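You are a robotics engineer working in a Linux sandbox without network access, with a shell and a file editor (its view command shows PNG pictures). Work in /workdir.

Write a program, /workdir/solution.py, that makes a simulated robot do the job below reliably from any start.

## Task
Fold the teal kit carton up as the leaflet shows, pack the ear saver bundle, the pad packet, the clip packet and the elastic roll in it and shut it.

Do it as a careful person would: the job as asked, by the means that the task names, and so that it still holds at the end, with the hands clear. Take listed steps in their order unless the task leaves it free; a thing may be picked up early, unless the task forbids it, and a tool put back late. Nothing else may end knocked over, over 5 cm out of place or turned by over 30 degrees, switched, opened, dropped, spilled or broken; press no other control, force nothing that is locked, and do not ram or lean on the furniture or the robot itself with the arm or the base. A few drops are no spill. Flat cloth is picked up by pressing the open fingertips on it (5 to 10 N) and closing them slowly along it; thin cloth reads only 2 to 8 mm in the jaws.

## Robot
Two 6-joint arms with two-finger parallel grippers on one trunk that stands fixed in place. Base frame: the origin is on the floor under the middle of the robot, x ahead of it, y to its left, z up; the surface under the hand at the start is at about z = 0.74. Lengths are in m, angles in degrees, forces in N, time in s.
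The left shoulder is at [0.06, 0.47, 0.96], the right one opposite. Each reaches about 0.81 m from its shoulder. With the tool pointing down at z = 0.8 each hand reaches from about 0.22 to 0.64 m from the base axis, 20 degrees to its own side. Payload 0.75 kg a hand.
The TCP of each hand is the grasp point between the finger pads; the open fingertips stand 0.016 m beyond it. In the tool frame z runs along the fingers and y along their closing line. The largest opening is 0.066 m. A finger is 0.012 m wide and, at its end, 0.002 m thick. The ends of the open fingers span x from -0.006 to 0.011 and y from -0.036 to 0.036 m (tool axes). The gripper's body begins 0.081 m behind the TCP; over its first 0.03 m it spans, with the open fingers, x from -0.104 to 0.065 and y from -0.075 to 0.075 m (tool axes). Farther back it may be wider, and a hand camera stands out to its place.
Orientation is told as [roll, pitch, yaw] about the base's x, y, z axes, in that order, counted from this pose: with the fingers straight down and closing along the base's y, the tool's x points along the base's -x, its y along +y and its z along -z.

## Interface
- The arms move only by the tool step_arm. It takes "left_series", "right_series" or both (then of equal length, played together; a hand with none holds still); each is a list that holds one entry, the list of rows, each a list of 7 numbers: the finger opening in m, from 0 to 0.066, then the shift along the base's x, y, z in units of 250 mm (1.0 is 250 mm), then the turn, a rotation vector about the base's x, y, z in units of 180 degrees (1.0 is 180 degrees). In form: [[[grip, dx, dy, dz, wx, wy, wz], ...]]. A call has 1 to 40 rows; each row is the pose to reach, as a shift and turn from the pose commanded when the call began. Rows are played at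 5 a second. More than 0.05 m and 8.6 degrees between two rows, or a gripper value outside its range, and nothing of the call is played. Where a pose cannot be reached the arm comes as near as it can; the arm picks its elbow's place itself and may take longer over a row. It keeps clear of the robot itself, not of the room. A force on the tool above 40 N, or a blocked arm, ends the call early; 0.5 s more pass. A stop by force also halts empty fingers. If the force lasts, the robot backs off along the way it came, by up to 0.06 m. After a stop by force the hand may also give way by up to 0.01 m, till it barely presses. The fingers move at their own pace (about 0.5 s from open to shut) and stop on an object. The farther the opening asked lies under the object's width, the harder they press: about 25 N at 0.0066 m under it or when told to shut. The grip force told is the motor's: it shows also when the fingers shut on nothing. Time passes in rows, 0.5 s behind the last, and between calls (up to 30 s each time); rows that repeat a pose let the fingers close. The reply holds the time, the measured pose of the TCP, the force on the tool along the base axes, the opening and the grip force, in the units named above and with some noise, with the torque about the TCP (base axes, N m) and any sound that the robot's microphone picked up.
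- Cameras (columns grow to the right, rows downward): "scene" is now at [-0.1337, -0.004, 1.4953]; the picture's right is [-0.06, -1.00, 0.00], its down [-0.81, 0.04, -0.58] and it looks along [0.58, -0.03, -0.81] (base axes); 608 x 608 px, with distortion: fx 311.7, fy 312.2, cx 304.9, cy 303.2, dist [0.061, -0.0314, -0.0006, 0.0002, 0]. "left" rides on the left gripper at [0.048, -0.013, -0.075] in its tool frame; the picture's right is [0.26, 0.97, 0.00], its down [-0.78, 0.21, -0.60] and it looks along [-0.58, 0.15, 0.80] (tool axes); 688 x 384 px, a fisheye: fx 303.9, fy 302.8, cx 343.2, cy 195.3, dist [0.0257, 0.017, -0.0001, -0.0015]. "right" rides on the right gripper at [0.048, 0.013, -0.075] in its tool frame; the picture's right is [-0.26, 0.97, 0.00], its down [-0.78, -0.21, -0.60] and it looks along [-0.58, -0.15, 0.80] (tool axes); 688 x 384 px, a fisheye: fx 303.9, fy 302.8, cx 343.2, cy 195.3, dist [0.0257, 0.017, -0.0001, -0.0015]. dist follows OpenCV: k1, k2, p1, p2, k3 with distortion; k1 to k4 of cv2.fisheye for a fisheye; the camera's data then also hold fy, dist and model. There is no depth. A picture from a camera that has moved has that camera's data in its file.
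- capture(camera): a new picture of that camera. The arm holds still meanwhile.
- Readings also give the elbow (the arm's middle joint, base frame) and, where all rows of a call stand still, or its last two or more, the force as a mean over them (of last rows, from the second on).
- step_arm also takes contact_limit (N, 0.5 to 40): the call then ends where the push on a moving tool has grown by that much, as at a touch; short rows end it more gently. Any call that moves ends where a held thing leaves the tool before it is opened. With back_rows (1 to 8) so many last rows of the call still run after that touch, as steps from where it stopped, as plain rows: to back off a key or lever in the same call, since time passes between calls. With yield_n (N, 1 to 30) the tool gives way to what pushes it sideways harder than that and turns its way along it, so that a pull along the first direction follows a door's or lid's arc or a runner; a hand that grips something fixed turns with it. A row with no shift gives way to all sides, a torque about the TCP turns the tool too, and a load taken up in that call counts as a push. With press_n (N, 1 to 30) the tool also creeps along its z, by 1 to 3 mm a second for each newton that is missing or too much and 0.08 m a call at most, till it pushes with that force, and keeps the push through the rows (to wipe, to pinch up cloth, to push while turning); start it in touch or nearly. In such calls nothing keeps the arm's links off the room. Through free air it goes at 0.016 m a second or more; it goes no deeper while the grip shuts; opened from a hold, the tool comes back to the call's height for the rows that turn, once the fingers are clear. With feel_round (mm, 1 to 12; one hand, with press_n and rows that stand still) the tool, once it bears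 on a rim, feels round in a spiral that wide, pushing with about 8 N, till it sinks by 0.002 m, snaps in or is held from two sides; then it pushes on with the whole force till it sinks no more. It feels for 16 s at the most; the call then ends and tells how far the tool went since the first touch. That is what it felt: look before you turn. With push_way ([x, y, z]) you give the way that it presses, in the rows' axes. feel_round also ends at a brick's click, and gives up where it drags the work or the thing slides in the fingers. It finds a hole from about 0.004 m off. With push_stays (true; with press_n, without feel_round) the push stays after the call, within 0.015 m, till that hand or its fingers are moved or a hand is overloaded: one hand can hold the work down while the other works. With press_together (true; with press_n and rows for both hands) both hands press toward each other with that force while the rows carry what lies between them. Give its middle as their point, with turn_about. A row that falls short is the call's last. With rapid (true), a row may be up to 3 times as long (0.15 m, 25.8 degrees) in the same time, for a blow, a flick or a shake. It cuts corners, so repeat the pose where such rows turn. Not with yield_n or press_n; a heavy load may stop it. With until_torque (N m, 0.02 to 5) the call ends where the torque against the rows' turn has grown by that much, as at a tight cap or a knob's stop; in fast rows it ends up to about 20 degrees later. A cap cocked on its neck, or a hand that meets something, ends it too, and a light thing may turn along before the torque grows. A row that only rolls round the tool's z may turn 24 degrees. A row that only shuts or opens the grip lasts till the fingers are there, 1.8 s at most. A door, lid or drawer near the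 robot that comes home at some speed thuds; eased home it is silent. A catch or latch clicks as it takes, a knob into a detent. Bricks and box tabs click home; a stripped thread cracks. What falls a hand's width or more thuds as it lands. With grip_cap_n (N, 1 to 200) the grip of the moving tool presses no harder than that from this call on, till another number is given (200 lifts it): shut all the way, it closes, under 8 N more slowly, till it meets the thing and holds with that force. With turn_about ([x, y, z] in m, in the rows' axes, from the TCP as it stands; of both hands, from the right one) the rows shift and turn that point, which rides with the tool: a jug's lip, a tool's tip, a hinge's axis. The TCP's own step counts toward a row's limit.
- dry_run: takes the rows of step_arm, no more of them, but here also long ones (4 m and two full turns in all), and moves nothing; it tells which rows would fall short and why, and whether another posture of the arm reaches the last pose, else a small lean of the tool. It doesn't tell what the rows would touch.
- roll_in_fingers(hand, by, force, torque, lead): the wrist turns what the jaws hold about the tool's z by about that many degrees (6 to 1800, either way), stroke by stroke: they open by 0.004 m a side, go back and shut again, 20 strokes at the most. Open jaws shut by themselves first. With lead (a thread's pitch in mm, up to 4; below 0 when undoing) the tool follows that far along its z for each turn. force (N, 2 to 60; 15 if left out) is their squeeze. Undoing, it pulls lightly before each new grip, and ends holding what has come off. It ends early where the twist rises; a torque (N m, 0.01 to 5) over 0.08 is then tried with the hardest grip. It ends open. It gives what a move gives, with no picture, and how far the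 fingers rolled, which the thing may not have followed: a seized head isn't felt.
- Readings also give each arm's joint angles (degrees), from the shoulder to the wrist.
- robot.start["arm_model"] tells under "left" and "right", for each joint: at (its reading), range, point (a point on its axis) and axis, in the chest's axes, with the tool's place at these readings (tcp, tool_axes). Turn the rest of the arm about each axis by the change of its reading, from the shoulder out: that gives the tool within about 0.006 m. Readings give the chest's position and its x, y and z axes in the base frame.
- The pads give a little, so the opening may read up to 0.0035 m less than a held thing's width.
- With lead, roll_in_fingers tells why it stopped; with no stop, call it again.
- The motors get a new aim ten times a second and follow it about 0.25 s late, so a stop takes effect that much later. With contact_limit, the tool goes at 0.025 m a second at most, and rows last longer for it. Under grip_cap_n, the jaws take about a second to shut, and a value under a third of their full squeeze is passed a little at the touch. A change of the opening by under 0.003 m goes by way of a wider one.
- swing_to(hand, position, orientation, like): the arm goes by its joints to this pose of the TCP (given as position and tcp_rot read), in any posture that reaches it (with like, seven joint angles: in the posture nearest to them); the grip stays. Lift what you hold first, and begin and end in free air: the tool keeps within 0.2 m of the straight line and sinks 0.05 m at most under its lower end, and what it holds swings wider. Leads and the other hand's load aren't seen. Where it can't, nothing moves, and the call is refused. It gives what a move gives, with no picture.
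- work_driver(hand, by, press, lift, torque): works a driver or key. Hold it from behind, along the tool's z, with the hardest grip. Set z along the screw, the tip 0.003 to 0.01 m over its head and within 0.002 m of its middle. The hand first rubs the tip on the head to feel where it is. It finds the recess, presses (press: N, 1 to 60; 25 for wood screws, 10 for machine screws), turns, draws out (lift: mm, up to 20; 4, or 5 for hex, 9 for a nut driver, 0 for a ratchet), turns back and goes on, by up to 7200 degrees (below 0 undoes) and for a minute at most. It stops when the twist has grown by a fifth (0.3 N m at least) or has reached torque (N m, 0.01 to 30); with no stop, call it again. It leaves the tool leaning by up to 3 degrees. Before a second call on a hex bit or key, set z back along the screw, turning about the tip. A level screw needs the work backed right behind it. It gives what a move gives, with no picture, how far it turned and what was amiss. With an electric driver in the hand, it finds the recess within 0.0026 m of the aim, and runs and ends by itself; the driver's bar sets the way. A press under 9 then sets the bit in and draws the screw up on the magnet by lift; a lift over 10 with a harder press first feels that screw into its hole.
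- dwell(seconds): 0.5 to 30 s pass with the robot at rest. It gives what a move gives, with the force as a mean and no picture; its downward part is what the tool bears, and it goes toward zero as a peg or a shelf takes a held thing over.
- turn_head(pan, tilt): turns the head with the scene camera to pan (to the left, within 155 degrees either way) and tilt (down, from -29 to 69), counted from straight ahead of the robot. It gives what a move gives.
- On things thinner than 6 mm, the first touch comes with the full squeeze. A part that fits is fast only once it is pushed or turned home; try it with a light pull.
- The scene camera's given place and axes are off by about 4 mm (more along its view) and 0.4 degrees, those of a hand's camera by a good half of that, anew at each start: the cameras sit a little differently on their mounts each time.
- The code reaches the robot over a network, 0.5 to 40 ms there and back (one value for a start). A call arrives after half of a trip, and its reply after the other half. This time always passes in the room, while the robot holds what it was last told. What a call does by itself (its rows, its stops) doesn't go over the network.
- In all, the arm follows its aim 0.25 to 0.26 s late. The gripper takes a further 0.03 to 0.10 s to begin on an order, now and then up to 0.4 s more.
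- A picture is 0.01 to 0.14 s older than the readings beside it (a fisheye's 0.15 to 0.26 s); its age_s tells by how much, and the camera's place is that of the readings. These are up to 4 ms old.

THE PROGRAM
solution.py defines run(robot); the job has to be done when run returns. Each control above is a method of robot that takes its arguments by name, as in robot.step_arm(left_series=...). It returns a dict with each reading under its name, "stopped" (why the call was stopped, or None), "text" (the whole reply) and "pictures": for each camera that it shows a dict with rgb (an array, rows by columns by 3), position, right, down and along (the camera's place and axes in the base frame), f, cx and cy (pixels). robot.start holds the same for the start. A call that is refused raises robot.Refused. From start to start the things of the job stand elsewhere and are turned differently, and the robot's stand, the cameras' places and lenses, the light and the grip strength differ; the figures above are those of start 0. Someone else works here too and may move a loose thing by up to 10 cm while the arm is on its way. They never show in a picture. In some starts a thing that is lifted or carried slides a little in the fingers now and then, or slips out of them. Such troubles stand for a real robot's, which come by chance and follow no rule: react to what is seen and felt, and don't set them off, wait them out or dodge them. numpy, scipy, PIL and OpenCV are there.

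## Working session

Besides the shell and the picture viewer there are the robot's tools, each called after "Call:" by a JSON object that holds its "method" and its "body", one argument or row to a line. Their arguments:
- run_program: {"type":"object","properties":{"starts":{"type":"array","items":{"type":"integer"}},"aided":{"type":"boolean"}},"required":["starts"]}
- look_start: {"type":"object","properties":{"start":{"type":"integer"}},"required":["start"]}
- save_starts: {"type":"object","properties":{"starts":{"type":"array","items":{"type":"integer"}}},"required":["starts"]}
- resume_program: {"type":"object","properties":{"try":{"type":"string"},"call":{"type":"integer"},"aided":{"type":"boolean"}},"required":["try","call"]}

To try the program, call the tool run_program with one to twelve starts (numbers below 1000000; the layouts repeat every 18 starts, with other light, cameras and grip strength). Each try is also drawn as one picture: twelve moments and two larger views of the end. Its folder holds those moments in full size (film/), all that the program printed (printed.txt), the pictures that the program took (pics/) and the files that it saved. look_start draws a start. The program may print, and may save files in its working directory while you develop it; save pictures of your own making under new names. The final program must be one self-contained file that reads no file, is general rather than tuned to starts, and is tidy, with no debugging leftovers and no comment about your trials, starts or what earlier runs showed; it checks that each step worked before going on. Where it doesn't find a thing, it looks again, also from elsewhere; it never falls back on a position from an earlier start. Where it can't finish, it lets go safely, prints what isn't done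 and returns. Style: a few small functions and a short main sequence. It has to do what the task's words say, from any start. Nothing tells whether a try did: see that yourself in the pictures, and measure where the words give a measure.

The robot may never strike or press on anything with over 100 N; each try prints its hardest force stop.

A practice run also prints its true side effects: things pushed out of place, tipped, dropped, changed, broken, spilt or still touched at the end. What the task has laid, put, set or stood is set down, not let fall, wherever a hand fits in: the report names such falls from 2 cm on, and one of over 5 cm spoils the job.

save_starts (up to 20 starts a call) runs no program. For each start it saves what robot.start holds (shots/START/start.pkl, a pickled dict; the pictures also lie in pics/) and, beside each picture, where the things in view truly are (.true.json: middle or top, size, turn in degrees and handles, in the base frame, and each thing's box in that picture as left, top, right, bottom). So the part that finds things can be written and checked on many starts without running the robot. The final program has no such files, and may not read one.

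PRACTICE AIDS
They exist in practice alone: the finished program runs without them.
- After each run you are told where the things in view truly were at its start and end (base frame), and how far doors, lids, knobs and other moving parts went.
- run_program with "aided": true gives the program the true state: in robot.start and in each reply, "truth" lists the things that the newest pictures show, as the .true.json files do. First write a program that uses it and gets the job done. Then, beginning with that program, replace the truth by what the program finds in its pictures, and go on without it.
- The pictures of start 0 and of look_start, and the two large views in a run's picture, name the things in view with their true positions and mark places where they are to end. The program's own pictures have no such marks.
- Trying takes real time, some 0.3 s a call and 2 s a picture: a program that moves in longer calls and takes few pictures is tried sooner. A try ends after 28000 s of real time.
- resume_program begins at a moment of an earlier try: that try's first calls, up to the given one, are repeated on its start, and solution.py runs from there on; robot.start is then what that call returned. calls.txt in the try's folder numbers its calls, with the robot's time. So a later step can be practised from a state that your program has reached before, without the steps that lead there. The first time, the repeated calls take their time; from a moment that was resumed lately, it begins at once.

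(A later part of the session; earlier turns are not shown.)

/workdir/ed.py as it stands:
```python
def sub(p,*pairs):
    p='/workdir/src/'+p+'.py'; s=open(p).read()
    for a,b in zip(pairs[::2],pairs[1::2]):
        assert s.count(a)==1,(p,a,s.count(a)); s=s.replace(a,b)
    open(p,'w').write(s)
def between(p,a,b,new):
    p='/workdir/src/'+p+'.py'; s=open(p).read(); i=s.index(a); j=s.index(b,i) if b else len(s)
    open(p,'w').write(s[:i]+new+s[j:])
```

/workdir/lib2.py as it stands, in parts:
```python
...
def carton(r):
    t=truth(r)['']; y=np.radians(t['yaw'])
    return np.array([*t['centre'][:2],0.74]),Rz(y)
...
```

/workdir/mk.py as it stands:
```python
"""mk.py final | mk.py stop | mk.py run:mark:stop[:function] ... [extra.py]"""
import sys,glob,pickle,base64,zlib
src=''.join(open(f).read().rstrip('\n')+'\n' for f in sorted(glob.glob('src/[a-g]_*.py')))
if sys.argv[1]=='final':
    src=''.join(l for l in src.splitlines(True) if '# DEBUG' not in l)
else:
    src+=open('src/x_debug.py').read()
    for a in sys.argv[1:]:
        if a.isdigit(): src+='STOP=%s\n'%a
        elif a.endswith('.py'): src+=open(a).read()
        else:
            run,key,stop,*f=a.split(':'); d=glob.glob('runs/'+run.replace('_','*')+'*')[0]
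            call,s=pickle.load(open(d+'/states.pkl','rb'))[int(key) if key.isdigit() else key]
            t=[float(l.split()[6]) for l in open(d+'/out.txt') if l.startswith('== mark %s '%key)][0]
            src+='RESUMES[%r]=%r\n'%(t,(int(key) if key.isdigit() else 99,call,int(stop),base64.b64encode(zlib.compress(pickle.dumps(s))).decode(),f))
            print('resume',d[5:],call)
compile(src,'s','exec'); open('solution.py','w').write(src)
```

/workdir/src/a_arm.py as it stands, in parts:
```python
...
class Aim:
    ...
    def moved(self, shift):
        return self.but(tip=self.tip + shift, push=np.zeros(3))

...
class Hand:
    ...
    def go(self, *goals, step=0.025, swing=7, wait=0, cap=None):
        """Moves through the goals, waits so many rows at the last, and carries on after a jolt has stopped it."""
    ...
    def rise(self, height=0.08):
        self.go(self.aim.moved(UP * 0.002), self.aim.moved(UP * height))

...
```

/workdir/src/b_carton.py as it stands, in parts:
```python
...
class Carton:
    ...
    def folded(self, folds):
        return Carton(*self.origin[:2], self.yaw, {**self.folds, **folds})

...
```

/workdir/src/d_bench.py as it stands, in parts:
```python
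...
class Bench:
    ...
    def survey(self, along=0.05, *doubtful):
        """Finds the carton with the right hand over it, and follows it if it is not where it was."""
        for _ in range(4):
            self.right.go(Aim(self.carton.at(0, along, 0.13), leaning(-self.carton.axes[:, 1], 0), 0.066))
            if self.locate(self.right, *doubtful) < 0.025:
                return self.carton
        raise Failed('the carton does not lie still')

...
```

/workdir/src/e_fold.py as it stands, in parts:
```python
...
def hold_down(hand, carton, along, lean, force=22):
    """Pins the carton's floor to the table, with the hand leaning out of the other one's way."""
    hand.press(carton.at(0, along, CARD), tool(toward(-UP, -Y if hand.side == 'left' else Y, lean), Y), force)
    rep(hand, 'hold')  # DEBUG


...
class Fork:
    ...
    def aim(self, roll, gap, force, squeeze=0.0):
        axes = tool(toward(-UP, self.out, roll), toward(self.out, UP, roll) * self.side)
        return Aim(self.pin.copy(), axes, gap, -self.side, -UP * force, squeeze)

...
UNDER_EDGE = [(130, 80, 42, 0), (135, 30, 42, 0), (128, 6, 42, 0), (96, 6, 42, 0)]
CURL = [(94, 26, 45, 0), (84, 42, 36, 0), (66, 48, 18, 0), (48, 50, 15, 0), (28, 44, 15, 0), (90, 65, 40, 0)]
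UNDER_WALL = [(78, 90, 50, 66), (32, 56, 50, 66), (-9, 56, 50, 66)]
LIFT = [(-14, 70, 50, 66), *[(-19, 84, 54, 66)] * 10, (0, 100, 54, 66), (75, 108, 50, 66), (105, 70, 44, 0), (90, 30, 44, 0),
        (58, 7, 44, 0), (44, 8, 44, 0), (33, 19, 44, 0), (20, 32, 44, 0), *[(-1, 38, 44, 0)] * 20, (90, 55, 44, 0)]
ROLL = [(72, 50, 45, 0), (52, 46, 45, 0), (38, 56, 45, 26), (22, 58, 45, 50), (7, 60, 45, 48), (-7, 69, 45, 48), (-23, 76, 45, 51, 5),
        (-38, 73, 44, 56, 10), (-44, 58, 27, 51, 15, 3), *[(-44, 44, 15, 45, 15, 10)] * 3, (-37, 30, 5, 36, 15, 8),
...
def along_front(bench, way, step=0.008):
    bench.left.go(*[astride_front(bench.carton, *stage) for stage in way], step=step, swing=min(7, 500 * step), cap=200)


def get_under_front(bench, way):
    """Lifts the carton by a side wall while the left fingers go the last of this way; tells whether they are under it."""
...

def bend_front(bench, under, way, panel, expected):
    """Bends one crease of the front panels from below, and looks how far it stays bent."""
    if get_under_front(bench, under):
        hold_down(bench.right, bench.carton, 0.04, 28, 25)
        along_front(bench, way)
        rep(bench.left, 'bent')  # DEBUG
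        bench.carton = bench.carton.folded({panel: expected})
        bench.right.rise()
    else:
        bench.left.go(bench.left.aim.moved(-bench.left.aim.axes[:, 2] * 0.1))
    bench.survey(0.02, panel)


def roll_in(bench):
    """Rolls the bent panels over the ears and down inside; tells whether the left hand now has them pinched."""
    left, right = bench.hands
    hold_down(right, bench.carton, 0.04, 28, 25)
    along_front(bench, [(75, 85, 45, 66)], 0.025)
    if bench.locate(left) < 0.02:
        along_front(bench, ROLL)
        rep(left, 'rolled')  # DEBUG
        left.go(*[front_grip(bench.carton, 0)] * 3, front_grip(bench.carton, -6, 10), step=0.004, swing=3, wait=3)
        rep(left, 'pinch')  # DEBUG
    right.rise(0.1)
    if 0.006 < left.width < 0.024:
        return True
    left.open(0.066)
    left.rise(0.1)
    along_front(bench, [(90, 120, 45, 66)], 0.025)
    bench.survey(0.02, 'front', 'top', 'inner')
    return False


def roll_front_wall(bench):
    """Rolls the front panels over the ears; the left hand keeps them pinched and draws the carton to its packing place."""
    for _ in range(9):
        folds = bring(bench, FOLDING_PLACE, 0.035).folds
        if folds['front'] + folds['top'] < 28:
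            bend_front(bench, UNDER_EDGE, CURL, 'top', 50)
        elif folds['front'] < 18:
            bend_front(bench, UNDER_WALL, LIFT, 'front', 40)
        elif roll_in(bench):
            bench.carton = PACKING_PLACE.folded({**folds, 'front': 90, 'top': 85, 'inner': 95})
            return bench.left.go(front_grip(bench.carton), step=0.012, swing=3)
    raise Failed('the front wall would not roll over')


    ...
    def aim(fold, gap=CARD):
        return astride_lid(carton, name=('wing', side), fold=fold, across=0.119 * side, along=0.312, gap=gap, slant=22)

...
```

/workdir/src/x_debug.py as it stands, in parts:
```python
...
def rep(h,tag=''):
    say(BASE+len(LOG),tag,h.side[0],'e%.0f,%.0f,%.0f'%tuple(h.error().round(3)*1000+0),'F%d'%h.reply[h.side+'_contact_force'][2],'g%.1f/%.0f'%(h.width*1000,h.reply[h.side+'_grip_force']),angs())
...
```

```bash
cd /workdir; cut -c1-130 $(ls -d runs/* | tail -1)/out.txt
```

```text
318 under l e5,5,-1 F0 g0.0/25 rfe=80 lbe=93 rbe=91 ls=82 rs=81 lfe=81 C378,-126,762/180/9
321 down l e2,1,0 F0 g0.0/25 rs=88 wt=2 fw=3 iw=2 C378,-129,745/180/2
323 see 379,-127/179.9 err 1,2/-0.1
325 hold r e-1,0,-1 F16 g0.0/22 fw=6 C378,-130,741/181/0
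326 (94,26,45,0) Fy0 l e-2,2,-5 F-5 g0.0/26 wt=6 fw=11 iw=5 
327 (84,42,36,0) Fy5 l e0,5,-5 F-1 g0.0/26 wt=14 fw=12 iw=13 
328 (66,48,18,0) Fy8 l e1,2,1 F0 g0.0/25 wt=51 fw=5 C379,-132,741/180/0
329 (48,50,15,0) Fy9 l e1,1,2 F0 g0.0/26 wt=73 
330 (28,44,15,0) Fy-4 l e3,2,2 F0 g0.0/26 wt=97 
331 (90,65,40,0) Fy-2 l e-1,-1,-1 F-2 g0.0/26 wt=48 fw=0 iw=3 
331 bent l e-1,-1,-1 F-2 g0.0/26 
335 see 376,-133/179.5 err -3,-1/-0.5 wt=48(48)
341 under l e2,1,1 F-1 g65.7/1 rs=81 C378,-132,762/180/9
344 down l e2,1,0 F-2 g65.7/1 bw=2 rs=88 C380,-131,750/180/4
346 see 383,-129/178.9 err 3,2/-1.1
348 hold r e0,-1,-1 F17 g0.0/0 bw=0 fw=19 C379,-132,741/180/0
349 (-14,70,50,66) Fy0 l e-4,2,-11 F-6 g65.9/1 fw=21 
350 (-19,84,54,66) Fy0 l e-1,4,-15 F-8 g65.9/2 fw=32 
351 (0,100,54,66) Fy-4 l e0,2,-7 F-5 g65.9/0 rs=86 
352 (75,108,50,66) Fy0 l e-1,0,-3 F-3 g65.5/0 fw=14 
353 (105,70,44,0) Fy0 l e0,2,-4 F-6 g0.0/25 
354 (90,30,44,0) Fy2 l e0,1,0 F0 g0.0/26 
355 (58,7,44,0) Fy1 l e0,0,1 F0 g0.0/26 
356 (44,8,44,0) Fy2 l e0,2,0 F0 g0.0/25 wt=51 
357 (33,19,44,0) Fy11 l e3,9,-7 F1 g0.0/26 fw=20 
358 (20,32,44,0) Fy5 l e7,5,1 F1 g0.0/26 rfe=82 rs=84 wt=49 fw=48 C381,-135,741/179/0
359 (-1,38,44,0) Fy6 l e5,5,0 F0 g0.0/25 rfe=87 ls=80 rs=83 fw=74 lfe=86 
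360 (90,55,44,0) Fy0 l e-1,0,-2 F-1 g0.0/25 rfe=80 fw=40 lfe=81 
360 bent l e-1,0,-2 F-1 g0.0/25 
364 see 377,-136/178.8 err -3,-1/-0.2 fw=37(39)
366 hold r e-1,-1,-1 F17 g0.0/26 
369 see 379,-137/178.7 err -1,-2/-0.3
370 (72,50,45,0) Fy-1 l e1,0,1 F0 g0.0/26 
371 (52,46,45,0) Fy1 l e1,0,1 F-1 g0.0/26 
372 (38,56,45,26) Fy1 l e1,1,1 F0 g25.8/0 fw=42 
373 (22,58,45,50) Fy0 l e2,0,3 F0 g50.2/0 wt=70 fw=49 iw=4 C379,-136,741/179/0
374 (7,60,45,48) Fy2 l e2,1,3 F0 g48.1/0 rfe=83 wt=74 fw=61 lfe=82 
375 (-7,69,45,48) Fy-3 l e2,1,1 F0 g47.9/0 rfe=86 wt=67 fw=70 lfe=85 
376 (-23,76,45,51,5) Fy0 l e3,2,-1 F-2 g50.9/0 wt=70 fw=74 
377 (-38,73,44,56,10) Fy0 l e5,2,2 F1 g56.2/1 rfe=92 wt=66 fw=83 lfe=95 
378 (-44,58,27,51,15,3) Fy-8 l e7,2,5 F3 g51.5/1 rfe=104 ls=84 rs=85 wt=70 fw=91 iw=9 lfe=108 
379 (-44,44,15,45,15,10) Fy12 l e5,5,4 F7 g45.8/1 rfe=90 ls=92 rs=89 wt=90 fw=89 iw=13 lfe=102 
380 (-37,30,5,36,15,8) Fy5 l e5,2,11 F11 g36.5/2 wt=78 iw=43 lfe=99 
STOP 4 stopped in row 4 (left hand): the held thing left the tool; the commanded pose i
388 (-26,20,0,26,15,2) Fy0 l e2,-1,5 F8 g26.0/2 ls=90 wt=96 iw=57 lfe=90 C383,-140,741/178/0
389 (-17,16,0,18,15) Fy17 l e-1,-4,7 F0 g20.1/13 iw=64 
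389 rolled l e-1,-4,7 F0 g20.1/13 
390 pinch l e-1,-5,11 F1 g11.8/31 wt=70 iw=105 
== mark 6 call 393 t 726.1 iw=108 C383,-25,742/180/0
```

```bash
cd /workdir && cat > t2.py <<'EOF'
from ed import *
between('e_fold','LIFT = [','ROLL = [','''LIFT = [(-14, 70, 50, 66, 0, -7), *[(-19, 84, 54, 66, 0, -7)] * 10, (0, 100, 54, 66), (75, 108, 50, 66)]
RAISE = [(105, 70, 44, 0), (90, 30, 44, 0), (58, 7, 44, 0), (44, 9, 44, 0), (33, 21, 44, 0, 0, -5), (19, 34, 44, 0, 0, -2),
         *[(-6, 40, 44, 0)] * 20, (90, 55, 44, 0)]
''')
between('e_fold','def bend_front','def roll_in','''def bend_front(bench, way, panel, under=None):
    """Bends one crease of the front panels from below, so that it stays half folded, and looks whether it does."""
    if not under or get_under_front(bench, under):
        hold_down(bench.right, bench.carton, 0.04, 28, 25)
        along_front(bench, way)
        rep(bench.left, 'bent')  # DEBUG
        bench.carton = bench.carton.folded({panel: 45})
        bench.right.rise()
    else:
        bench.left.go(bench.left.aim.moved(-bench.left.aim.axes[:, 2] * 0.1))
    bench.survey(0.02, panel)


''')
sub('e_fold','''            bend_front(bench, UNDER_EDGE, CURL, 'top', 50)
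        elif folds['front'] < 18:
            bend_front(bench, UNDER_WALL, LIFT, 'front', 40)
''','''            bend_front(bench, CURL, 'top', UNDER_EDGE)
        elif folds['front'] < 13:
            bend_front(bench, LIFT + RAISE, 'front', UNDER_WALL)
        elif folds['front'] < 28:
            bend_front(bench, RAISE, 'front')
''')
EOF
python3 t2.py; python3 mk.py 99
```

```text
(no output)
```

Call:
{"method": "run_program", "body": {
  "starts": [109,113,119,120,123,112],
  "aided": true
}}

```text
start 109: the program ran to its end; ended at 950 s after 480 calls; force stops 8, the hardest at 40 N; side effects: kit box lid is still touched; kit box flap is still touched; picture: runs/111_start109/film.png
truly, at the start (base frame, m): teal kit carton middle [0.325, -0.341, 0.741], turned 161.0 degrees; ear saver bundle middle [0.493, 0.067, 0.75], turned 19.0 degrees; teal kit carton inside top [0.324, -0.343, 0.743], turned 161.0 degrees; pad packet middle [0.462, -0.049, 0.751], turned 45.0 degrees; clip packet middle [0.293, 0.063, 0.751], turned -95.0 degrees; elastic roll middle [0.337, -0.065, 0.75], turned -125.0 degrees; teal kit carton left back ear middle [0.401, -0.501, 0.741], turned to 0.0 degrees (shut 90.0, open 0.0); teal kit carton left side middle [0.442, -0.381, 0.741], turned to 0.0 degrees (shut 90.0, open 0.0); teal kit carton back wall middle [0.284, -0.463, 0.741], turned to -0.0 degrees (shut 90.0, open 0.0); teal kit carton left lid wing middle [0.35, -0.619, 0.741], turned to 0.0 degrees (shut 90.0, open 0.0); teal kit carton left front ear middle [0.482, -0.26, 0.741], turned to -0.0 degrees (shut 90.0, open 0.0); teal kit carton lid middle [0.244, -0.579, 0.741], turned to 0.0 degrees (shut 90.0, open 0.0); leaflet middle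 [0.692, -0.392, 0.873], turned -82.0 degrees; teal kit carton front wall middle [0.366, -0.22, 0.741], turned to -0.0 degrees (shut 90.0, open 0.0); teal kit carton right back ear middle [0.167, -0.423, 0.741], turned to 0.0 degrees (shut 90.0, open 0.0); teal kit carton right side middle [0.208, -0.302, 0.741], turned to 0.0 degrees (shut 90.0, open 0.0)
truly, at the end (base frame, m): teal kit carton middle [0.397, -0.046, 0.741], turned -180.0 degrees; ear saver bundle middle [0.398, 0.006, 0.753], turned 1.0 degrees; teal kit carton inside top [0.397, -0.047, 0.743], turned -180.0 degrees; pad packet middle [0.439, -0.06, 0.754], turned -88.0 degrees; clip packet middle [0.36, -0.099, 0.754], turned -93.0 degrees; elastic roll middle [0.359, -0.036, 0.753], turned 146.0 degrees; teal kit carton wall top middle [0.397, 0.053, 0.795], turned to 90.3 degrees (shut 90.0, open 0.0); teal kit carton back wall middle [0.398, -0.147, 0.768], turned to 90.5 degrees (shut 90.0, open 0.0); teal kit carton front wall middle [0.396, 0.056, 0.768], turned to 89.5 degrees (shut 90.0, open 0.0); teal kit carton inner wall middle [0.397, 0.049, 0.768], turned to 88.9 degrees (shut 90.0, open 0.0); teal kit carton lid flap middle [0.397, 0.033, 0.853], turned to 104.3 degrees (shut 90.0, open 0.0); teal kit carton lid middle [0.397, -0.059, 0.835], turned to 65.0 degrees (shut 90.0, open 0.0); teal kit carton right back ear middle [0.331, -0.142, 0.768], turned to 93.3 degrees (shut 90.0, open 0.0); teal kit carton right lid wing middle [0.308, -0.047, 0.817], turned to 99.2 degrees (shut 90.0, open 0.0); teal kit carton right side middle [0.301, -0.046, 0.768], turned to 90.8 degrees (shut 90.0, open 0.0); wide pad middle [0.245, 0.23, 0.749], turned -85.0 degrees
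truly, parts that move: teal kit carton left back ear turns from 90 (shut) to 0 (open) degrees: 0 at the start, -19.4 to 172 on the way, 92.6 at the end; teal kit carton left side turns from 90 (shut) to 0 (open) degrees: 0 at the start, -0.3 to 144.8 on the way, 91.1 at the end; teal kit carton back wall turns from 90 (shut) to 0 (open) degrees: -0 at the start, -3.4 to 90.7 on the way, 90.5 at the end; teal kit carton left lid wing turns from 90 (shut) to 0 (open) degrees: 0 at the start, 0 to 172 on the way, 101.2 at the end; teal kit carton left front ear turns from 90 (shut) to 0 (open) degrees: -0 at the start, -19.1 to 154.1 on the way, 89.6 at the end; teal kit carton lid turns from 90 (shut) to 0 (open) degrees: 0 at the start, -1.5 to 65 on the way, 65 at the end; teal kit carton front wall turns from 90 (shut) to 0 (open) degrees: -0 at the start, -0 to 90.5 on the way, 89.5 at the end; teal kit carton right back ear turns from 90 (shut) to 0 (open) degrees: 0 at the start, -39.4 to 172 on the way, 93.3 at the end

start 113: the program ran to its end; ended at 908 s after 468 calls; force stops 2, the hardest at 40 N; side effects: none; picture: runs/111_start113/film.png
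truly, at the start (base frame, m): teal kit carton middle [0.374, -0.347, 0.741], turned 174.0 degrees; ear saver bundle middle [0.441, 0.112, 0.75], turned -64.0 degrees; teal kit carton inside top [0.374, -0.349, 0.743], turned 174.0 degrees; pad packet middle [0.442, -0.023, 0.751], turned -1.0 degrees; clip packet middle [0.54, -0.014, 0.751], turned -126.0 degrees; elastic roll middle [0.345, -0.071, 0.75], turned 86.0 degrees; teal kit carton inner wall middle [0.395, -0.161, 0.741], turned to -0.0 degrees (shut 90.0, open 0.0); teal kit carton wall top middle [0.391, -0.19, 0.741], turned to -0.0 degrees (shut 90.0, open 0.0); wide pad middle [0.295, 0.23, 0.749], turned -85.0 degrees; teal kit carton front wall middle [0.388, -0.22, 0.741], turned to -0.0 degrees (shut 90.0, open 0.0); teal kit carton right front ear middle [0.266, -0.207, 0.741], turned to -0.0 degrees (shut 90.0, open 0.0); teal kit carton right side middle [0.252, -0.334, 0.741], turned to 0.0 degrees (shut 90.0, open 0.0); wide pad middle [0.295, 0.3, 0.749], turned -88.0 degrees; teal kit carton left side middle [0.496, -0.361, 0.741], turned to 0.0 degrees (shut 90.0, open 0.0); teal kit carton left front ear middle [0.51, -0.234, 0.741], turned to -0.0 degrees (shut 90.0, open 0.0); teal kit carton back wall middle [0.36, -0.475, 0.741], turned to -0.0 degrees (shut 90.0, open 0.0)
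truly, at the end (base frame, m): teal kit carton middle [0.368, -0.022, 0.741], turned 178.0 degrees; teal kit carton inside top [0.368, -0.024, 0.743], turned 178.0 degrees; wide pad middle [0.295, 0.37, 0.749], turned -94.0 degrees; wide pad middle [0.295, 0.44, 0.749], turned -87.0 degrees; temple pad middle [0.35, 0.365, 0.749], turned -86.0 degrees; temple pad middle [0.35, 0.43, 0.749], turned -93.0 degrees; wide pad middle [0.295, 0.3, 0.749], turned -88.0 degrees; chin guard middle [0.441, 0.34, 0.747], turned -88.0 degrees; wide pad middle [0.295, 0.23, 0.749], turned -85.0 degrees; shield visor middle [0.549, 0.341, 0.82], turned -93.0 degrees; teal kit carton back wall middle [0.364, -0.125, 0.768], turned to 87.7 degrees (shut 90.0, open 0.0); teal kit carton wall top middle [0.372, 0.076, 0.794], turned to 91.4 degrees (shut 90.0, open 0.0); teal kit carton front wall middle [0.372, 0.079, 0.768], turned to 89.5 degrees (shut 90.0, open 0.0); teal kit carton inner wall middle [0.372, 0.072, 0.768], turned to 87.8 degrees (shut 90.0, open 0.0); teal kit carton lid flap middle [0.372, 0.068, 0.771], turned to 87.1 degrees (shut 90.0, open 0.0); teal kit carton lid middle [0.368, -0.029, 0.794], turned to 92.7 degrees (shut 90.0, open 0.0)
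truly, parts that move: teal kit carton inner wall turns from 90 (shut) to 0 (open) degrees: -0 at the start, -0.1 to 109.2 on the way, 87.8 at the end; teal kit carton wall top turns from 90 (shut) to 0 (open) degrees: -0 at the start, -0.1 to 94.7 on the way, 91.4 at the end; teal kit carton front wall turns from 90 (shut) to 0 (open) degrees: -0 at the start, -0 to 90.5 on the way, 89.5 at the end; teal kit carton right front ear turns from 90 (shut) to 0 (open) degrees: -0 at the start, -33.5 to 149.9 on the way, 89.6 at the end; teal kit carton right side turns from 90 (shut) to 0 (open) degrees: 0 at the start, -0.1 to 149.6 on the way, 91.1 at the end; teal kit carton left side turns from 90 (shut) to 0 (open) degrees: 0 at the start, -0.4 to 144.9 on the way, 90.8 at the end; teal kit carton left front ear turns from 90 (shut) to 0 (open) degrees: -0 at the start, -19.4 to 152.5 on the way, 89.6 at the end; teal kit carton back wall turns from 90 (shut) to 0 (open) degrees: -0 at the start, -4.3 to 90.5 on the way, 87.7 at the end

start 119: the program ran to its end; ended at 930 s after 486 calls; force stops 2, the hardest at 40 N; side effects: none; picture: runs/111_start119/film.png
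truly, at the start (base frame, m): teal kit carton middle [0.391, -0.295, 0.741], turned -172.0 degrees; ear saver bundle middle [0.412, 0.113, 0.75], turned 125.0 degrees; teal kit carton inside top [0.391, -0.297, 0.743], turned -172.0 degrees; pad packet middle [0.528, 0.105, 0.751], turned -135.0 degrees; clip packet middle [0.264, 0.209, 0.751], turned -22.0 degrees; elastic roll middle [0.288, 0.068, 0.75], turned -68.0 degrees; teal kit carton front wall middle [0.373, -0.168, 0.741], turned to -0.0 degrees (shut 90.0, open 0.0); teal kit carton right front ear middle [0.252, -0.186, 0.741], turned to -0.0 degrees (shut 90.0, open 0.0); teal kit carton wall top middle [0.369, -0.139, 0.741], turned to -0.0 degrees (shut 90.0, open 0.0); teal kit carton inner wall middle [0.365, -0.11, 0.741], turned to 0.0 degrees (shut 90.0, open 0.0); teal kit carton right side middle [0.269, -0.312, 0.741], turned to 0.0 degrees (shut 90.0, open 0.0); teal kit carton left front ear middle [0.495, -0.153, 0.741], turned to -0.0 degrees (shut 90.0, open 0.0); wide pad middle [0.245, 0.28, 0.749], turned -85.0 degrees; teal kit carton left side middle [0.513, -0.279, 0.741], turned to 0.0 degrees (shut 90.0, open 0.0); teal kit carton back wall middle [0.408, -0.423, 0.741], turned to -0.0 degrees (shut 90.0, open 0.0); teal kit carton right back ear middle [0.286, -0.438, 0.741], turned to 0.0 degrees (shut 90.0, open 0.0)
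truly, at the end (base frame, m): teal kit carton middle [0.365, -0.018, 0.741], turned 179.0 degrees; teal kit carton inside top [0.365, -0.02, 0.743], turned 179.0 degrees; temple pad middle [0.3, 0.415, 0.749], turned -86.0 degrees; wide pad middle [0.245, 0.42, 0.749], turned -94.0 degrees; temple pad middle [0.3, 0.48, 0.749], turned -93.0 degrees; wide pad middle [0.245, 0.35, 0.749], turned -88.0 degrees; wide pad middle [0.245, 0.49, 0.749], turned -87.0 degrees; chin guard middle [0.391, 0.39, 0.747], turned -88.0 degrees; wide pad middle [0.245, 0.28, 0.749], turned -85.0 degrees; shield visor middle [0.499, 0.39, 0.82], turned -93.0 degrees; teal kit carton right back ear middle [0.296, -0.115, 0.768], turned to 89.9 degrees (shut 90.0, open 0.0); teal kit carton back wall middle [0.364, -0.12, 0.768], turned to 88.0 degrees (shut 90.0, open 0.0); teal kit carton wall top middle [0.366, 0.081, 0.795], turned to 90.4 degrees (shut 90.0, open 0.0); teal kit carton front wall middle [0.366, 0.084, 0.768], turned to 89.5 degrees (shut 90.0, open 0.0); teal kit carton inner wall middle [0.366, 0.077, 0.768], turned to 88.8 degrees (shut 90.0, open 0.0); teal kit carton lid middle [0.365, -0.025, 0.793], turned to 93.0 degrees (shut 90.0, open 0.0)
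truly, parts that move: teal kit carton front wall turns from 90 (shut) to 0 (open) degrees: -0 at the start, -0 to 90.5 on the way, 89.5 at the end; teal kit carton right front ear turns from 90 (shut) to 0 (open) degrees: -0 at the start, -28.6 to 153.3 on the way, 89.6 at the end; teal kit carton wall top turns from 90 (shut) to 0 (open) degrees: -0 at the start, -0.1 to 90.6 on the way, 90.4 at the end; teal kit carton inner wall turns from 90 (shut) to 0 (open) degrees: 0 at the start, -0.1 to 108.7 on the way, 88.8 at the end; teal kit carton right side turns from 90 (shut) to 0 (open) degrees: 0 at the start, 0 to 148.1 on the way, 89.4 at the end; teal kit carton left front ear turns from 90 (shut) to 0 (open) degrees: -0 at the start, -15.3 to 153.6 on the way, 89.5 at the end; teal kit carton left side turns from 90 (shut) to 0 (open) degrees: 0 at the start, -0.1 to 143.3 on the way, 89.4 at the end; teal kit carton back wall turns from 90 (shut) to 0 (open) degrees: -0 at the start, -0.8 to 90.6 on the way, 88 at the end

start 120: the program ran to its end; ended at 928 s after 487 calls; force stops 2, the hardest at 40 N; side effects: none; picture: runs/111_start120/film.png
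truly, at the start (base frame, m): teal kit carton middle [0.493, -0.318, 0.741], turned 175.0 degrees; ear saver bundle middle [0.324, 0.075, 0.75], turned -142.0 degrees; teal kit carton inside top [0.493, -0.32, 0.743], turned 175.0 degrees; pad packet middle [0.482, 0.094, 0.751], turned -176.0 degrees; clip packet middle [0.574, -0.042, 0.751], turned -116.0 degrees; elastic roll middle [0.472, -0.047, 0.75], turned -58.0 degrees; teal kit carton right front ear middle [0.382, -0.18, 0.741], turned to -0.0 degrees (shut 90.0, open 0.0); teal kit carton right side middle [0.37, -0.307, 0.741], turned to 0.0 degrees (shut 90.0, open 0.0); wide pad middle [0.295, 0.23, 0.749], turned -85.0 degrees; teal kit carton front wall middle [0.505, -0.191, 0.741], turned to -0.0 degrees (shut 90.0, open 0.0); teal kit carton wall top middle [0.508, -0.161, 0.741], turned to -0.0 degrees (shut 90.0, open 0.0); teal kit carton inner wall middle [0.511, -0.132, 0.741], turned to 0.0 degrees (shut 90.0, open 0.0); teal kit carton right back ear middle [0.359, -0.434, 0.741], turned to 0.0 degrees (shut 90.0, open 0.0); wide pad middle [0.295, 0.3, 0.749], turned -88.0 degrees; teal kit carton back wall middle [0.481, -0.446, 0.741], turned to -0.0 degrees (shut 90.0, open 0.0); chin guard middle [0.441, 0.34, 0.747], turned -88.0 degrees
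truly, at the end (base frame, m): teal kit carton middle [0.378, -0.011, 0.741], turned 177.0 degrees; teal kit carton inside top [0.378, -0.013, 0.743], turned 177.0 degrees; wide pad middle [0.295, 0.37, 0.749], turned -94.0 degrees; wide pad middle [0.295, 0.44, 0.749], turned -87.0 degrees; temple pad middle [0.35, 0.43, 0.749], turned -93.0 degrees; temple pad middle [0.35, 0.365, 0.749], turned -86.0 degrees; wide pad middle [0.295, 0.3, 0.749], turned -88.0 degrees; chin guard middle [0.441, 0.34, 0.747], turned -88.0 degrees; wide pad middle [0.295, 0.23, 0.749], turned -85.0 degrees; shield visor middle [0.549, 0.34, 0.82], turned -93.0 degrees; teal kit carton back wall middle [0.373, -0.113, 0.768], turned to 87.7 degrees (shut 90.0, open 0.0); teal kit carton wall top middle [0.383, 0.087, 0.795], turned to 86.9 degrees (shut 90.0, open 0.0); teal kit carton front wall middle [0.383, 0.091, 0.768], turned to 89.5 degrees (shut 90.0, open 0.0); teal kit carton inner wall middle [0.383, 0.084, 0.769], turned to 92.3 degrees (shut 90.0, open 0.0); teal kit carton lid middle [0.378, -0.018, 0.793], turned to 93.1 degrees (shut 90.0, open 0.0); teal kit carton right lid wing middle [0.289, -0.01, 0.772], turned to 99.1 degrees (shut 90.0, open 0.0)
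truly, parts that move: teal kit carton right front ear turns from 90 (shut) to 0 (open) degrees: -0 at the start, -27.6 to 153.3 on the way, 89.6 at the end; teal kit carton right side turns from 90 (shut) to 0 (open) degrees: 0 at the start, -0.1 to 148 on the way, 90.5 at the end; teal kit carton front wall turns from 90 (shut) to 0 (open) degrees: -0 at the start, -0 to 90.5 on the way, 89.5 at the end; teal kit carton wall top turns from 90 (shut) to 0 (open) degrees: -0 at the start, -0.1 to 96.3 on the way, 86.9 at the end; teal kit carton inner wall turns from 90 (shut) to 0 (open) degrees: 0 at the start, -0.1 to 109.8 on the way, 92.3 at the end; teal kit carton right back ear turns from 90 (shut) to 0 (open) degrees: 0 at the start, -27.8 to 172 on the way, 89.5 at the end; teal kit carton back wall turns from 90 (shut) to 0 (open) degrees: -0 at the start, -2.6 to 90.5 on the way, 87.7 at the end; teal kit carton right lid wing turns from 90 (shut) to 0 (open) degrees: 0 at the start, 0 to 172 on the way, 99.1 at the end

start 123: the program ran to its end; ended at 933 s after 508 calls; force stops 0; side effects: none; picture: runs/111_start123/film.png
truly, at the start (base frame, m): teal kit carton middle [0.357, -0.235, 0.741], turned -154.0 degrees; ear saver bundle middle [0.251, 0.267, 0.75], turned 177.0 degrees; teal kit carton inside top [0.358, -0.237, 0.743], turned -154.0 degrees; pad packet middle [0.485, 0.066, 0.751], turned -44.0 degrees; clip packet middle [0.224, 0.069, 0.751], turned -82.0 degrees; elastic roll middle [0.505, -0.046, 0.75], turned 139.0 degrees; teal kit carton left front ear middle [0.411, -0.066, 0.741], turned to -0.0 degrees (shut 90.0, open 0.0); teal kit carton inner wall middle [0.274, -0.067, 0.741], turned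 to 0.0 degrees (shut 90.0, open 0.0); teal kit carton front wall middle [0.3, -0.12, 0.741], turned to -0.0 degrees (shut 90.0, open 0.0); teal kit carton wall top middle [0.287, -0.094, 0.741], turned to -0.0 degrees (shut 90.0, open 0.0); teal kit carton right front ear middle [0.19, -0.176, 0.741], turned to -0.0 degrees (shut 90.0, open 0.0); teal kit carton right side middle [0.247, -0.29, 0.741], turned to 0.0 degrees (shut 90.0, open 0.0); shield visor middle [0.449, 0.44, 0.82], turned -93.0 degrees; teal kit carton left side middle [0.468, -0.18, 0.741], turned to 0.0 degrees (shut 90.0, open 0.0); wide pad middle [0.195, 0.33, 0.749], turned -85.0 degrees; teal kit carton back wall middle [0.414, -0.35, 0.741], turned to -0.0 degrees (shut 90.0, open 0.0)
truly, at the end (base frame, m): teal kit carton middle [0.395, 0.011, 0.741], turned -179.0 degrees; teal kit carton inside top [0.395, 0.009, 0.743], turned -179.0 degrees; shield visor middle [0.449, 0.44, 0.82], turned -93.0 degrees; chin guard middle [0.341, 0.44, 0.747], turned -88.0 degrees; temple pad middle [0.25, 0.465, 0.749], turned -86.0 degrees; temple pad middle [0.25, 0.53, 0.749], turned -93.0 degrees; teal kit carton wall top middle [0.393, 0.109, 0.794], turned to 92.4 degrees (shut 90.0, open 0.0); teal kit carton front wall middle [0.393, 0.113, 0.768], turned to 89.5 degrees (shut 90.0, open 0.0); teal kit carton inner wall middle [0.393, 0.106, 0.768], turned to 86.8 degrees (shut 90.0, open 0.0); teal kit carton back wall middle [0.397, -0.092, 0.768], turned to 87.8 degrees (shut 90.0, open 0.0); teal kit carton right side middle [0.299, 0.009, 0.768], turned to 90.7 degrees (shut 90.0, open 0.0); teal kit carton right lid wing middle [0.306, 0.005, 0.771], turned to 99.6 degrees (shut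 90.0, open 0.0); teal kit carton lid middle [0.395, 0.004, 0.792], turned to 93.6 degrees (shut 90.0, open 0.0)
truly, parts that move: teal kit carton left front ear turns from 90 (shut) to 0 (open) degrees: -0 at the start, -20.3 to 150.1 on the way, 89.6 at the end; teal kit carton inner wall turns from 90 (shut) to 0 (open) degrees: 0 at the start, -0.1 to 108.9 on the way, 86.8 at the end; teal kit carton front wall turns from 90 (shut) to 0 (open) degrees: -0 at the start, -0 to 90.5 on the way, 89.5 at the end; teal kit carton wall top turns from 90 (shut) to 0 (open) degrees: -0 at the start, -0.1 to 96.4 on the way, 92.4 at the end; teal kit carton right front ear turns from 90 (shut) to 0 (open) degrees: -0 at the start, -30 to 151.4 on the way, 89.6 at the end; teal kit carton right side turns from 90 (shut) to 0 (open) degrees: 0 at the start, -0.1 to 148.8 on the way, 90.7 at the end; teal kit carton left side turns from 90 (shut) to 0 (open) degrees: 0 at the start, 0 to 145.2 on the way, 90.9 at the end; teal kit carton back wall turns from 90 (shut) to 0 (open) degrees: -0 at the start, -2.7 to 90.5 on the way, 87.8 at the end

start 112: the program ran to its end; ended at 882 s after 455 calls; force stops 2, the hardest at 40 N; side effects: none; picture: runs/111_start112/film.png
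truly, at the start (base frame, m): teal kit carton middle [0.319, -0.191, 0.741], turned 176.0 degrees; ear saver bundle middle [0.409, 0.223, 0.75], turned -7.0 degrees; teal kit carton inside top [0.319, -0.193, 0.743], turned 176.0 degrees; pad packet middle [0.515, 0.031, 0.751], turned 90.0 degrees; clip packet middle [0.273, 0.116, 0.751], turned -52.0 degrees; elastic roll middle [0.437, 0.118, 0.75], turned 30.0 degrees; teal kit carton left side middle [0.442, -0.199, 0.741], turned to 0.0 degrees (shut 90.0, open 0.0); teal kit carton left front ear middle [0.45, -0.072, 0.741], turned to -0.0 degrees (shut 90.0, open 0.0); teal kit carton front wall middle [0.327, -0.063, 0.741], turned to -0.0 degrees (shut 90.0, open 0.0); teal kit carton wall top middle [0.329, -0.034, 0.741], turned to -0.0 degrees (shut 90.0, open 0.0); teal kit carton inner wall middle [0.331, -0.004, 0.741], turned to 0.0 degrees (shut 90.0, open 0.0); teal kit carton left back ear middle [0.434, -0.326, 0.741], turned to 0.0 degrees (shut 90.0, open 0.0); teal kit carton back wall middle [0.311, -0.319, 0.741], turned to -0.0 degrees (shut 90.0, open 0.0); teal kit carton right side middle [0.196, -0.184, 0.741], turned to 0.0 degrees (shut 90.0, open 0.0); teal kit carton right front ear middle [0.205, -0.056, 0.741], turned to -0.0 degrees (shut 90.0, open 0.0); teal kit carton right back ear middle [0.189, -0.311, 0.741], turned to 0.0 degrees (shut 90.0, open 0.0)
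truly, at the end (base frame, m): teal kit carton middle [0.38, -0.013, 0.741], turned 180.0 degrees; teal kit carton inside top [0.38, -0.015, 0.743], turned 180.0 degrees; temple pad middle [0.3, 0.415, 0.749], turned -86.0 degrees; wide pad middle [0.245, 0.42, 0.749], turned -94.0 degrees; temple pad middle [0.3, 0.48, 0.749], turned -93.0 degrees; wide pad middle [0.245, 0.35, 0.749], turned -88.0 degrees; chin guard middle [0.391, 0.39, 0.747], turned -88.0 degrees; wide pad middle [0.245, 0.49, 0.749], turned -87.0 degrees; shield visor middle [0.499, 0.39, 0.82], turned -93.0 degrees; wide pad middle [0.245, 0.28, 0.749], turned -85.0 degrees; teal kit carton back wall middle [0.38, -0.116, 0.768], turned to 87.8 degrees (shut 90.0, open 0.0); teal kit carton wall top middle [0.381, 0.086, 0.794], turned to 91.6 degrees (shut 90.0, open 0.0); teal kit carton front wall middle [0.381, 0.089, 0.768], turned to 89.5 degrees (shut 90.0, open 0.0); teal kit carton inner wall middle [0.381, 0.082, 0.768], turned to 87.7 degrees (shut 90.0, open 0.0); teal kit carton lid middle [0.38, -0.02, 0.792], turned to 93.7 degrees (shut 90.0, open 0.0); teal kit carton right lid wing middle [0.292, -0.017, 0.771], turned to 98.8 degrees (shut 90.0, open 0.0)
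truly, parts that move: teal kit carton left side turns from 90 (shut) to 0 (open) degrees: 0 at the start, -0.3 to 144.8 on the way, 90.4 at the end; teal kit carton left front ear turns from 90 (shut) to 0 (open) degrees: -0 at the start, -19.2 to 154.1 on the way, 89.6 at the end; teal kit carton front wall turns from 90 (shut) to 0 (open) degrees: -0 at the start, -0 to 90.5 on the way, 89.5 at the end; teal kit carton wall top turns from 90 (shut) to 0 (open) degrees: -0 at the start, -0.1 to 96.3 on the way, 91.6 at the end; teal kit carton inner wall turns from 90 (shut) to 0 (open) degrees: 0 at the start, -0.1 to 108.3 on the way, 87.7 at the end; teal kit carton left back ear turns from 90 (shut) to 0 (open) degrees: 0 at the start, -19.5 to 172 on the way, 89.5 at the end; teal kit carton back wall turns from 90 (shut) to 0 (open) degrees: -0 at the start, -3 to 90.5 on the way, 87.8 at the end; teal kit carton right side turns from 90 (shut) to 0 (open) degrees: 0 at the start, -0.1 to 150.1 on the way, 90.7 at the end
```

```bash
cd /workdir; awk '/== mark 10/{f=1} f' runs/111_start109/out.txt | cut -c1-150 | head -30; for s in 119 113; do awk '/lid 70/{f=1} f' runs/111_start$s/out.txt | cut -c1-110 | head -10; done; for d in runs/111_*; do echo $d $(grep -h "bent l\|rolled\|pinch" $d/out.txt | grep -o "fw=[0-9]*\|wt=[0-9]*\|rolled\|g1[0-9.]*" | tr '\n' ' ') $(grep -c " 83 r" $d/out.txt) $(grep follow $d/out.txt | tr -d ' '| cut -c7-); done
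```

```text
== mark 10 call 446 t 892.7 
449 see 370,-23/178.8 err -1,-1/-0.2 llw=-25(101) iw=95(88) rfe=82(90)
452 lid up r e1,-1,0 F0 g65.7/0 bw=77 l=6 C371,-16,742/179/0
453 lid 70 r e2,1,3 F1 g65.9/0 bw=90 l=63 
mismatch 0.091
mismatch 0.096
mismatch 0.076
mismatch 0.032
464 see 370,-14/180.3 err -1,2/1.3 llw=-25(101) iw=95(88) bw=89(90) l=91(63) lf=55(69) rfe=83(90)
STOP 30 stopped in row 22 (left hand): the force on the tool passed its limit at 40 N (t
STOP 13 stopped in row 7 (left hand): the force on the tool passed its limit at 40 N (th
STOP 12 stopped in row 6 (left hand): the force on the tool passed its limit at 40 N (th
STOP 12 stopped in row 8 (left hand): the force on the tool passed its limit at 40 N (th
STOP 11 stopped in row 7 (left hand): the force on the tool passed its limit at 40 N (th
FAILED the left arm is blocked
461 lid 70 r e1,-1,0 F-2 g65.9/0 bw=91 rbe=96 l=68 C361,-22,741/179/0
464 see 362,-29/178.4 err 1,-7/-0.6 iw=95(89) l=68(68) lf=66(68) rfe=83(90) lfe=83(90)
467 tuck l e1,3,-1 F0 g65.9/0 bw=87 rbe=93 l=71 lf=116 C364,-18,741/179/0
469 tuck l e0,2,-2 F-1 g65.9/0 
471 tuck l e1,3,-2 F-2 g65.9/0 bw=89 
473 tuck l e1,3,-2 F-2 g65.9/0 bw=87 l=76 lf=114 
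474 83 r e2,-1,1 F3 g65.9/0 rbe=89 l=83 lbe=89 lf=123 
477 see 366,-28/178.1 err 1,-8/-0.9 iw=95(89) l=85(84) lf=93(92) rfe=83(90) lbe=102(89) lfe=83(90)
479 shut l e0,1,-1 F0 g65.9/0 l=93 lf=87 
481 free l e1,0,0 F-1 g65.9/0 
443 lid 70 r e2,1,2 F0 g65.6/0 bw=90 l=67 
446 see 370,-18/178.8 err 3,8/0.8 iw=95(88) l=65(66) lf=74(69) rfe=76(90)
449 tuck l e3,1,0 F0 g65.9/0 bw=87 l=74 lf=111 C368,-24,741/177/0
451 tuck l e3,2,0 F0 g65.9/0 l=78 lf=108 
453 tuck l e2,1,0 F-1 g65.9/0 rbe=90 lf=111 C368,-22,741/177/0
455 tuck l e1,2,0 F-2 g65.9/0 
456 83 r e1,0,1 F1 g65.9/1 l=84 lf=117 
459 see 370,-15/178.4 err 2,7/0.4 iw=95(88) l=84(84) lf=93(92) rfe=76(90)
461 shut l e1,1,-2 F-2 g65.9/0 l=93 lf=87 
463 free l e2,0,-2 F-1 g65.9/0 
runs/111_start109 fw=0 wt=44 fw=43 rolled g19.0 fw=89 wt=90 g11.0 wt=68 0 [0.001-0.0010.] [-0.0010.0.] [0.001-0.0020.] [0.-0.0.]
runs/111_start112 fw=0 wt=46 fw=46 rolled fw=90 wt=96 g11.2 wt=70 1 [-0.0.0010.] [0.001-0.0.] [0.001-0.0010.] [0.-0.0.]
runs/111_start113 wt=48 fw=0 wt=46 fw=46 rolled wt=95 fw=89 g10.8 wt=69 1 [-0.0010.0010.] [0.0020.0010.] [0.001-0.0010.] [0.-0.0.]
runs/111_start119 fw=0 wt=49 fw=50 wt=46 rolled g19.1 fw=90 wt=84 g14.4 wt=76 1 [-0.0020.0030.] [0.0010.0.] [-0.001-0.0020.] [0.-0.0020.] [-0.-0.0.]
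runs/111_start120 fw=0 wt=46 fw=48 wt=44 rolled fw=90 wt=96 g11.2 wt=70 1 [0.0020.0010.] [-0.-0.0020.] [-0.0.0030.] [0.-0.0.]
runs/111_start123 fw=0 wt=46 fw=47 rolled fw=89 wt=96 g11.2 wt=70 2 [-0.0.0020.] [0.002-0.0010.] [0.001-0.0010.] [-0.0.0.]
```

```bash
cd /workdir && awk '/== mark 8/{f=1} /== mark 9/{f=0} f' runs/111_start109/out.txt | cut -c1-130; grep -n "llw=" runs/111_start109/out.txt | tail -8 | cut -c1-100; awk '/lid 70/{f=1} f' runs/111_start123/out.txt | cut -c1-130 | head -20; sed -n '/^def raise_back_wall/,$p' src/e_fold.py
```

```text
== mark 8 call 335 t 671.2 l=4 
337 wing held r e0,-1,1 F0 g1.7/33 
340 free r e1,0,1 F-1 g29.8/0 bw=18 llw=80 l=7 
342 caught r e1,-1,0 F0 g65.9/0 llw=74 l=5 
345 flat r e4,-3,1 F1 g7.0/10 llw=161 C370,-23,741/178/0
346 rest r e1,0,-1 F-1 g65.5/0 llw=93 
348 see 367,-26/177.9 err -3,-3/-0.1 llw=93(93) wt=86(92) iw=95(88) bw=56(18) rfe=81(90) lfe=83(90)
351 flat r e3,-2,-1 F0 g6.5/6 llw=172 C368,-23,741/178/0
352 rest r e1,-1,-1 F0 g65.7/0 llw=101 
354 see 366,-26/177.3 err -2,-3/-0.7 llw=102(101) wt=86(92) iw=95(88) bw=56(18) rfe=81(90) lfe=83(90)
356 wing held r e0,0,1 F0 g1.7/34 bw=56 
359 free r e1,-1,1 F-1 g29.8/0 bw=16 rlw=74 
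361 caught r e1,0,-1 F0 g65.9/0 
364 flat r e-3,0,1 F0 g4.7/8 rlw=172 C371,-22,741/179/0
365 rest r e-1,-1,0 F-2 g65.9/0 rlw=99 
367 see 368,-25/178.7 err -3,-3/-0.3 rlw=96(99) iw=95(88) bw=56(16) rfe=81(90) lfe=83(90)
369 flap held r e0,0,0 F-1 g1.7/33 l=2 
372 flap rest r e-1,0,0 F-3 g39.7/0 bw=18 l=-1 lf=70 
374 see 369,-23/178.5 err -2,-1/-0.5 rlw=96(99) llw=-24(101) iw=95(88) bw=17(18) l=0(-1) lf=70(70) rfe=81(90) lfe=83(90)
138:354 see 366,-26/177.3 err -2,-3/-0.7 llw=102(101) wt=86(92) iw=95(88) bw=56(18) rfe=81(90) lfe=8
147:374 see 369,-23/178.5 err -2,-1/-0.5 rlw=96(99) llw=-24(101) iw=95(88) bw=17(18) l=0(-1) lf=70(7
155:394 see 371,-23/178.7 err -0,-1/-0.3 llw=-24(101) iw=95(88) rfe=81(90) lfe=83(90)
162:411 see 370,-22/178.6 err -1,-0/-0.4 llw=-24(101) iw=95(88) rfe=81(90) lfe=83(90)
169:428 see 370,-21/178.6 err -1,1/-0.4 llw=-24(101) iw=95(88) rfe=81(90) lfe=83(90)
176:445 see 370,-23/178.6 err -1,-1/-0.4 llw=-25(101) iw=95(88) rfe=81(90) lfe=83(90)
178:449 see 370,-23/178.8 err -1,-1/-0.2 llw=-25(101) iw=95(88) rfe=82(90)
185:464 see 370,-14/180.3 err -1,2/1.3 llw=-25(101) iw=95(88) bw=89(90) l=91(63) lf=55(69) rfe=83(90
467 lid 70 r e2,1,3 F0 g65.7/1 bw=90 l=64 
470 see 388,3/180.9 err -2,2/-0.1 wt=86(92) iw=95(87) l=67(64) lf=71(69) lbe=98(91)
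473 tuck l e1,2,1 F0 g66.0/0 l=68 lf=114 C391,3,741/181/0
475 tuck l e2,1,1 F0 g66.0/0 bw=88 l=72 lf=112 
477 tuck l e2,1,0 F0 g66.0/0 
479 tuck l e1,2,-2 F-2 g66.0/0 bw=90 lf=108 
480 83 r e3,0,8 F8 g66.0/2 
483 see 391,6/181.0 err -1,2/0.0 wt=86(92) iw=95(87) l=77(75) lf=69(70) lbe=98(92)
486 see 391,10/181.7 err -2,3/0.7 wt=84(92) iw=95(87) l=66(65) lf=73(70) rfe=84(90) lbe=98(92)
489 tuck l e3,1,2 F1 g66.0/0 bw=86 l=73 lf=112 C395,11,741/181/0
491 tuck l e2,1,1 F0 g66.0/0 l=74 lf=110 
493 tuck l e2,1,1 F0 g66.0/0 
495 tuck l e1,2,-1 F-3 g66.0/0 l=76 
496 83 r e2,-1,2 F2 g66.0/1 rbe=90 l=83 lbe=90 lf=115 
499 see 393,13/181.4 err -2,2/0.4 wt=84(92) iw=95(87) l=85(83) lf=92(92) rfe=84(90) lbe=98(90)
501 shut l e0,1,-2 F-1 g66.0/0 bw=88 l=94 lf=86 
503 free l e-1,-1,-3 F-4 g66.0/0 
506 see 393,13/181.3 err -2,2/0.3 wt=84(92) iw=95(87) l=93(94) lf=90(86) rfe=84(90) lbe=98(90)
== mark 11 call 508 t 933.3 
def raise_back_wall(bench):
    """Presses the front wall home, pins the floor and pulls the back wall upright by the lid."""
    left, right = bench.hands
    for _ in range(3):
        get_under_lid(bench)
        carton = bench.carton
        left.press(carton.at(0.01, -0.098, 0.057), leaning(carton.axes[:, 1], 0), 28)
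        rep(left, 'seated')  # DEBUG
        left.rise(0.03)
        hold_down(left, carton, -0.01, 18, 26)
        right.go(under_lid(carton, 24), astride_lid(carton, 26))
        right.go(astride_lid(carton, 30, gap=CARD), wait=3, cap=200)
        rep(right, 'lid held')  # DEBUG
        if right.holds_card():
            right.go(*[astride_lid(carton, slope, fold=-slope / 10, along=0.312, gap=CARD) for slope in range(40, 97, 8)], wait=5)
            bench.view()  # DEBUG
            rep(right, 'upright')  # DEBUG
            return right.go(*[astride_lid(carton, slope, gap=0.02) for slope in (78, 68, WORKING_SLOPE)])
        right.go(astride_lid(carton, 30), astride_lid(carton, 30, along=0.42))
        left.rise()
        bench.locate(left)
        left.go(*[astride_front(bench.carton, -25, height, 0, 45, 15) for height in (80, 14)])
        left.go(front_grip(bench.carton), wait=3, cap=200)
    raise Failed('the lid would not come up')


def twist_wing(hand, carton, side):
    """Takes a wing and turns it inward; tells whether it was in the jaws."""
    def aim(fold, gap=CARD):
        return astride_lid(carton, name=('wing', side), fold=fold, across=0.119 * side, along=0.312, gap=gap, slant=22)

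    hand.go(aim(0, 0.03))
    hand.go(aim(0), wait=3, cap=200)
    rep(hand, 'wing held')  # DEBUG
    held = hand.holds_card()
    if held:
        hand.go(*[aim(fold) for fold in [*range(10, 141, 10), *[140] * 10, 120, 100, 80]])
    hand.open(0.03)
    rep(hand, 'free')  # DEBUG
    catch_lid(hand, carton)
    return held


# The lower finger's way under the lid while the upper one presses a wing flat: mm inside the crease, roll and gap.
FLATTEN = [(20, 0, 66), (8, 20, 66), (8, 42, 66), (10, 52, 56), (15, 42, 46), (20, 26, 39), (24, 12, 27), (25, 4, 15), (25, 0, 6)]


def flatten_wing(hand, carton, side):
    """Presses a raised wing flat on the lid, so that it springs back to lean inward; returns how thick both then were."""
    aims = [astride_lid(carton, across=(WING - inside / 1000) * side, gap=gap / 1000, roll=roll) for inside, roll, gap in FLATTEN]
    hand.go(aims[0])
    hand.go(*[aim for aim in aims[1:] for _ in range(2)], step=0.008, wait=15)
    rep(hand, 'flat')  # DEBUG
    thickness = hand.width
    hand.go(*[aims[0]] * 4, astride_lid(carton))
    rep(hand, 'rest')  # DEBUG
    return thickness


def fold_wing(bench, side):
    hand, thickness = bench.right, 0.0
    for enough in (0.007, 0.009, 0.012, 0.012):
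        if thickness > CARD or twist_wing(hand, bench.carton, side):
            thickness = flatten_wing(hand, bench.carton, side)
        bench.carton = bench.carton.folded({'back': WORKING_SLOPE, 'lid': 0, ('wing', side): 95})
        bench.locate(hand, ('wing', side))
        if CARD < thickness < enough:
            return
    raise Failed('a wing of the lid would not fold')


def fold_flap(bench):
    """Turns the flap in so far that it will still spring against the front wall and hold the lid shut."""
    hand, carton = bench.right, bench.carton

    def aim(fold, gap=CARD):
        return astride_lid(carton, 45 - fold / 4, 'flap', fold, along=0.358, gap=gap)

    for _ in range(3):
        hand.go(astride_lid(carton), aim(0, 0.03))
        hand.go(aim(0), wait=3)
        rep(hand, 'flap held')  # DEBUG
        if hand.holds_card():
            hand.go(*[aim(fold) for fold in [*range(15, 136, 15), *[135] * 7, 115, 95, 70]])
        hand.open(0.04)
        hand.rise(0.08)
        rep(hand, 'flap rest')  # DEBUG
        bench.carton = carton.folded({'back': 20, 'lid': 0, 'flap': 70})
        bench.locate(hand, 'back', 'lid', 'flap', ('wing', NEAR), ('wing', FAR))
        if bench.carton.folds['flap'] > 40:
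            return bench.left.rise()
        catch_lid(hand, carton)
    raise Failed('the flap of the lid would not fold')


def fold_lid(bench):
    for side in (FAR, NEAR):
        fold_wing(bench, side)
    fold_flap(bench)
```

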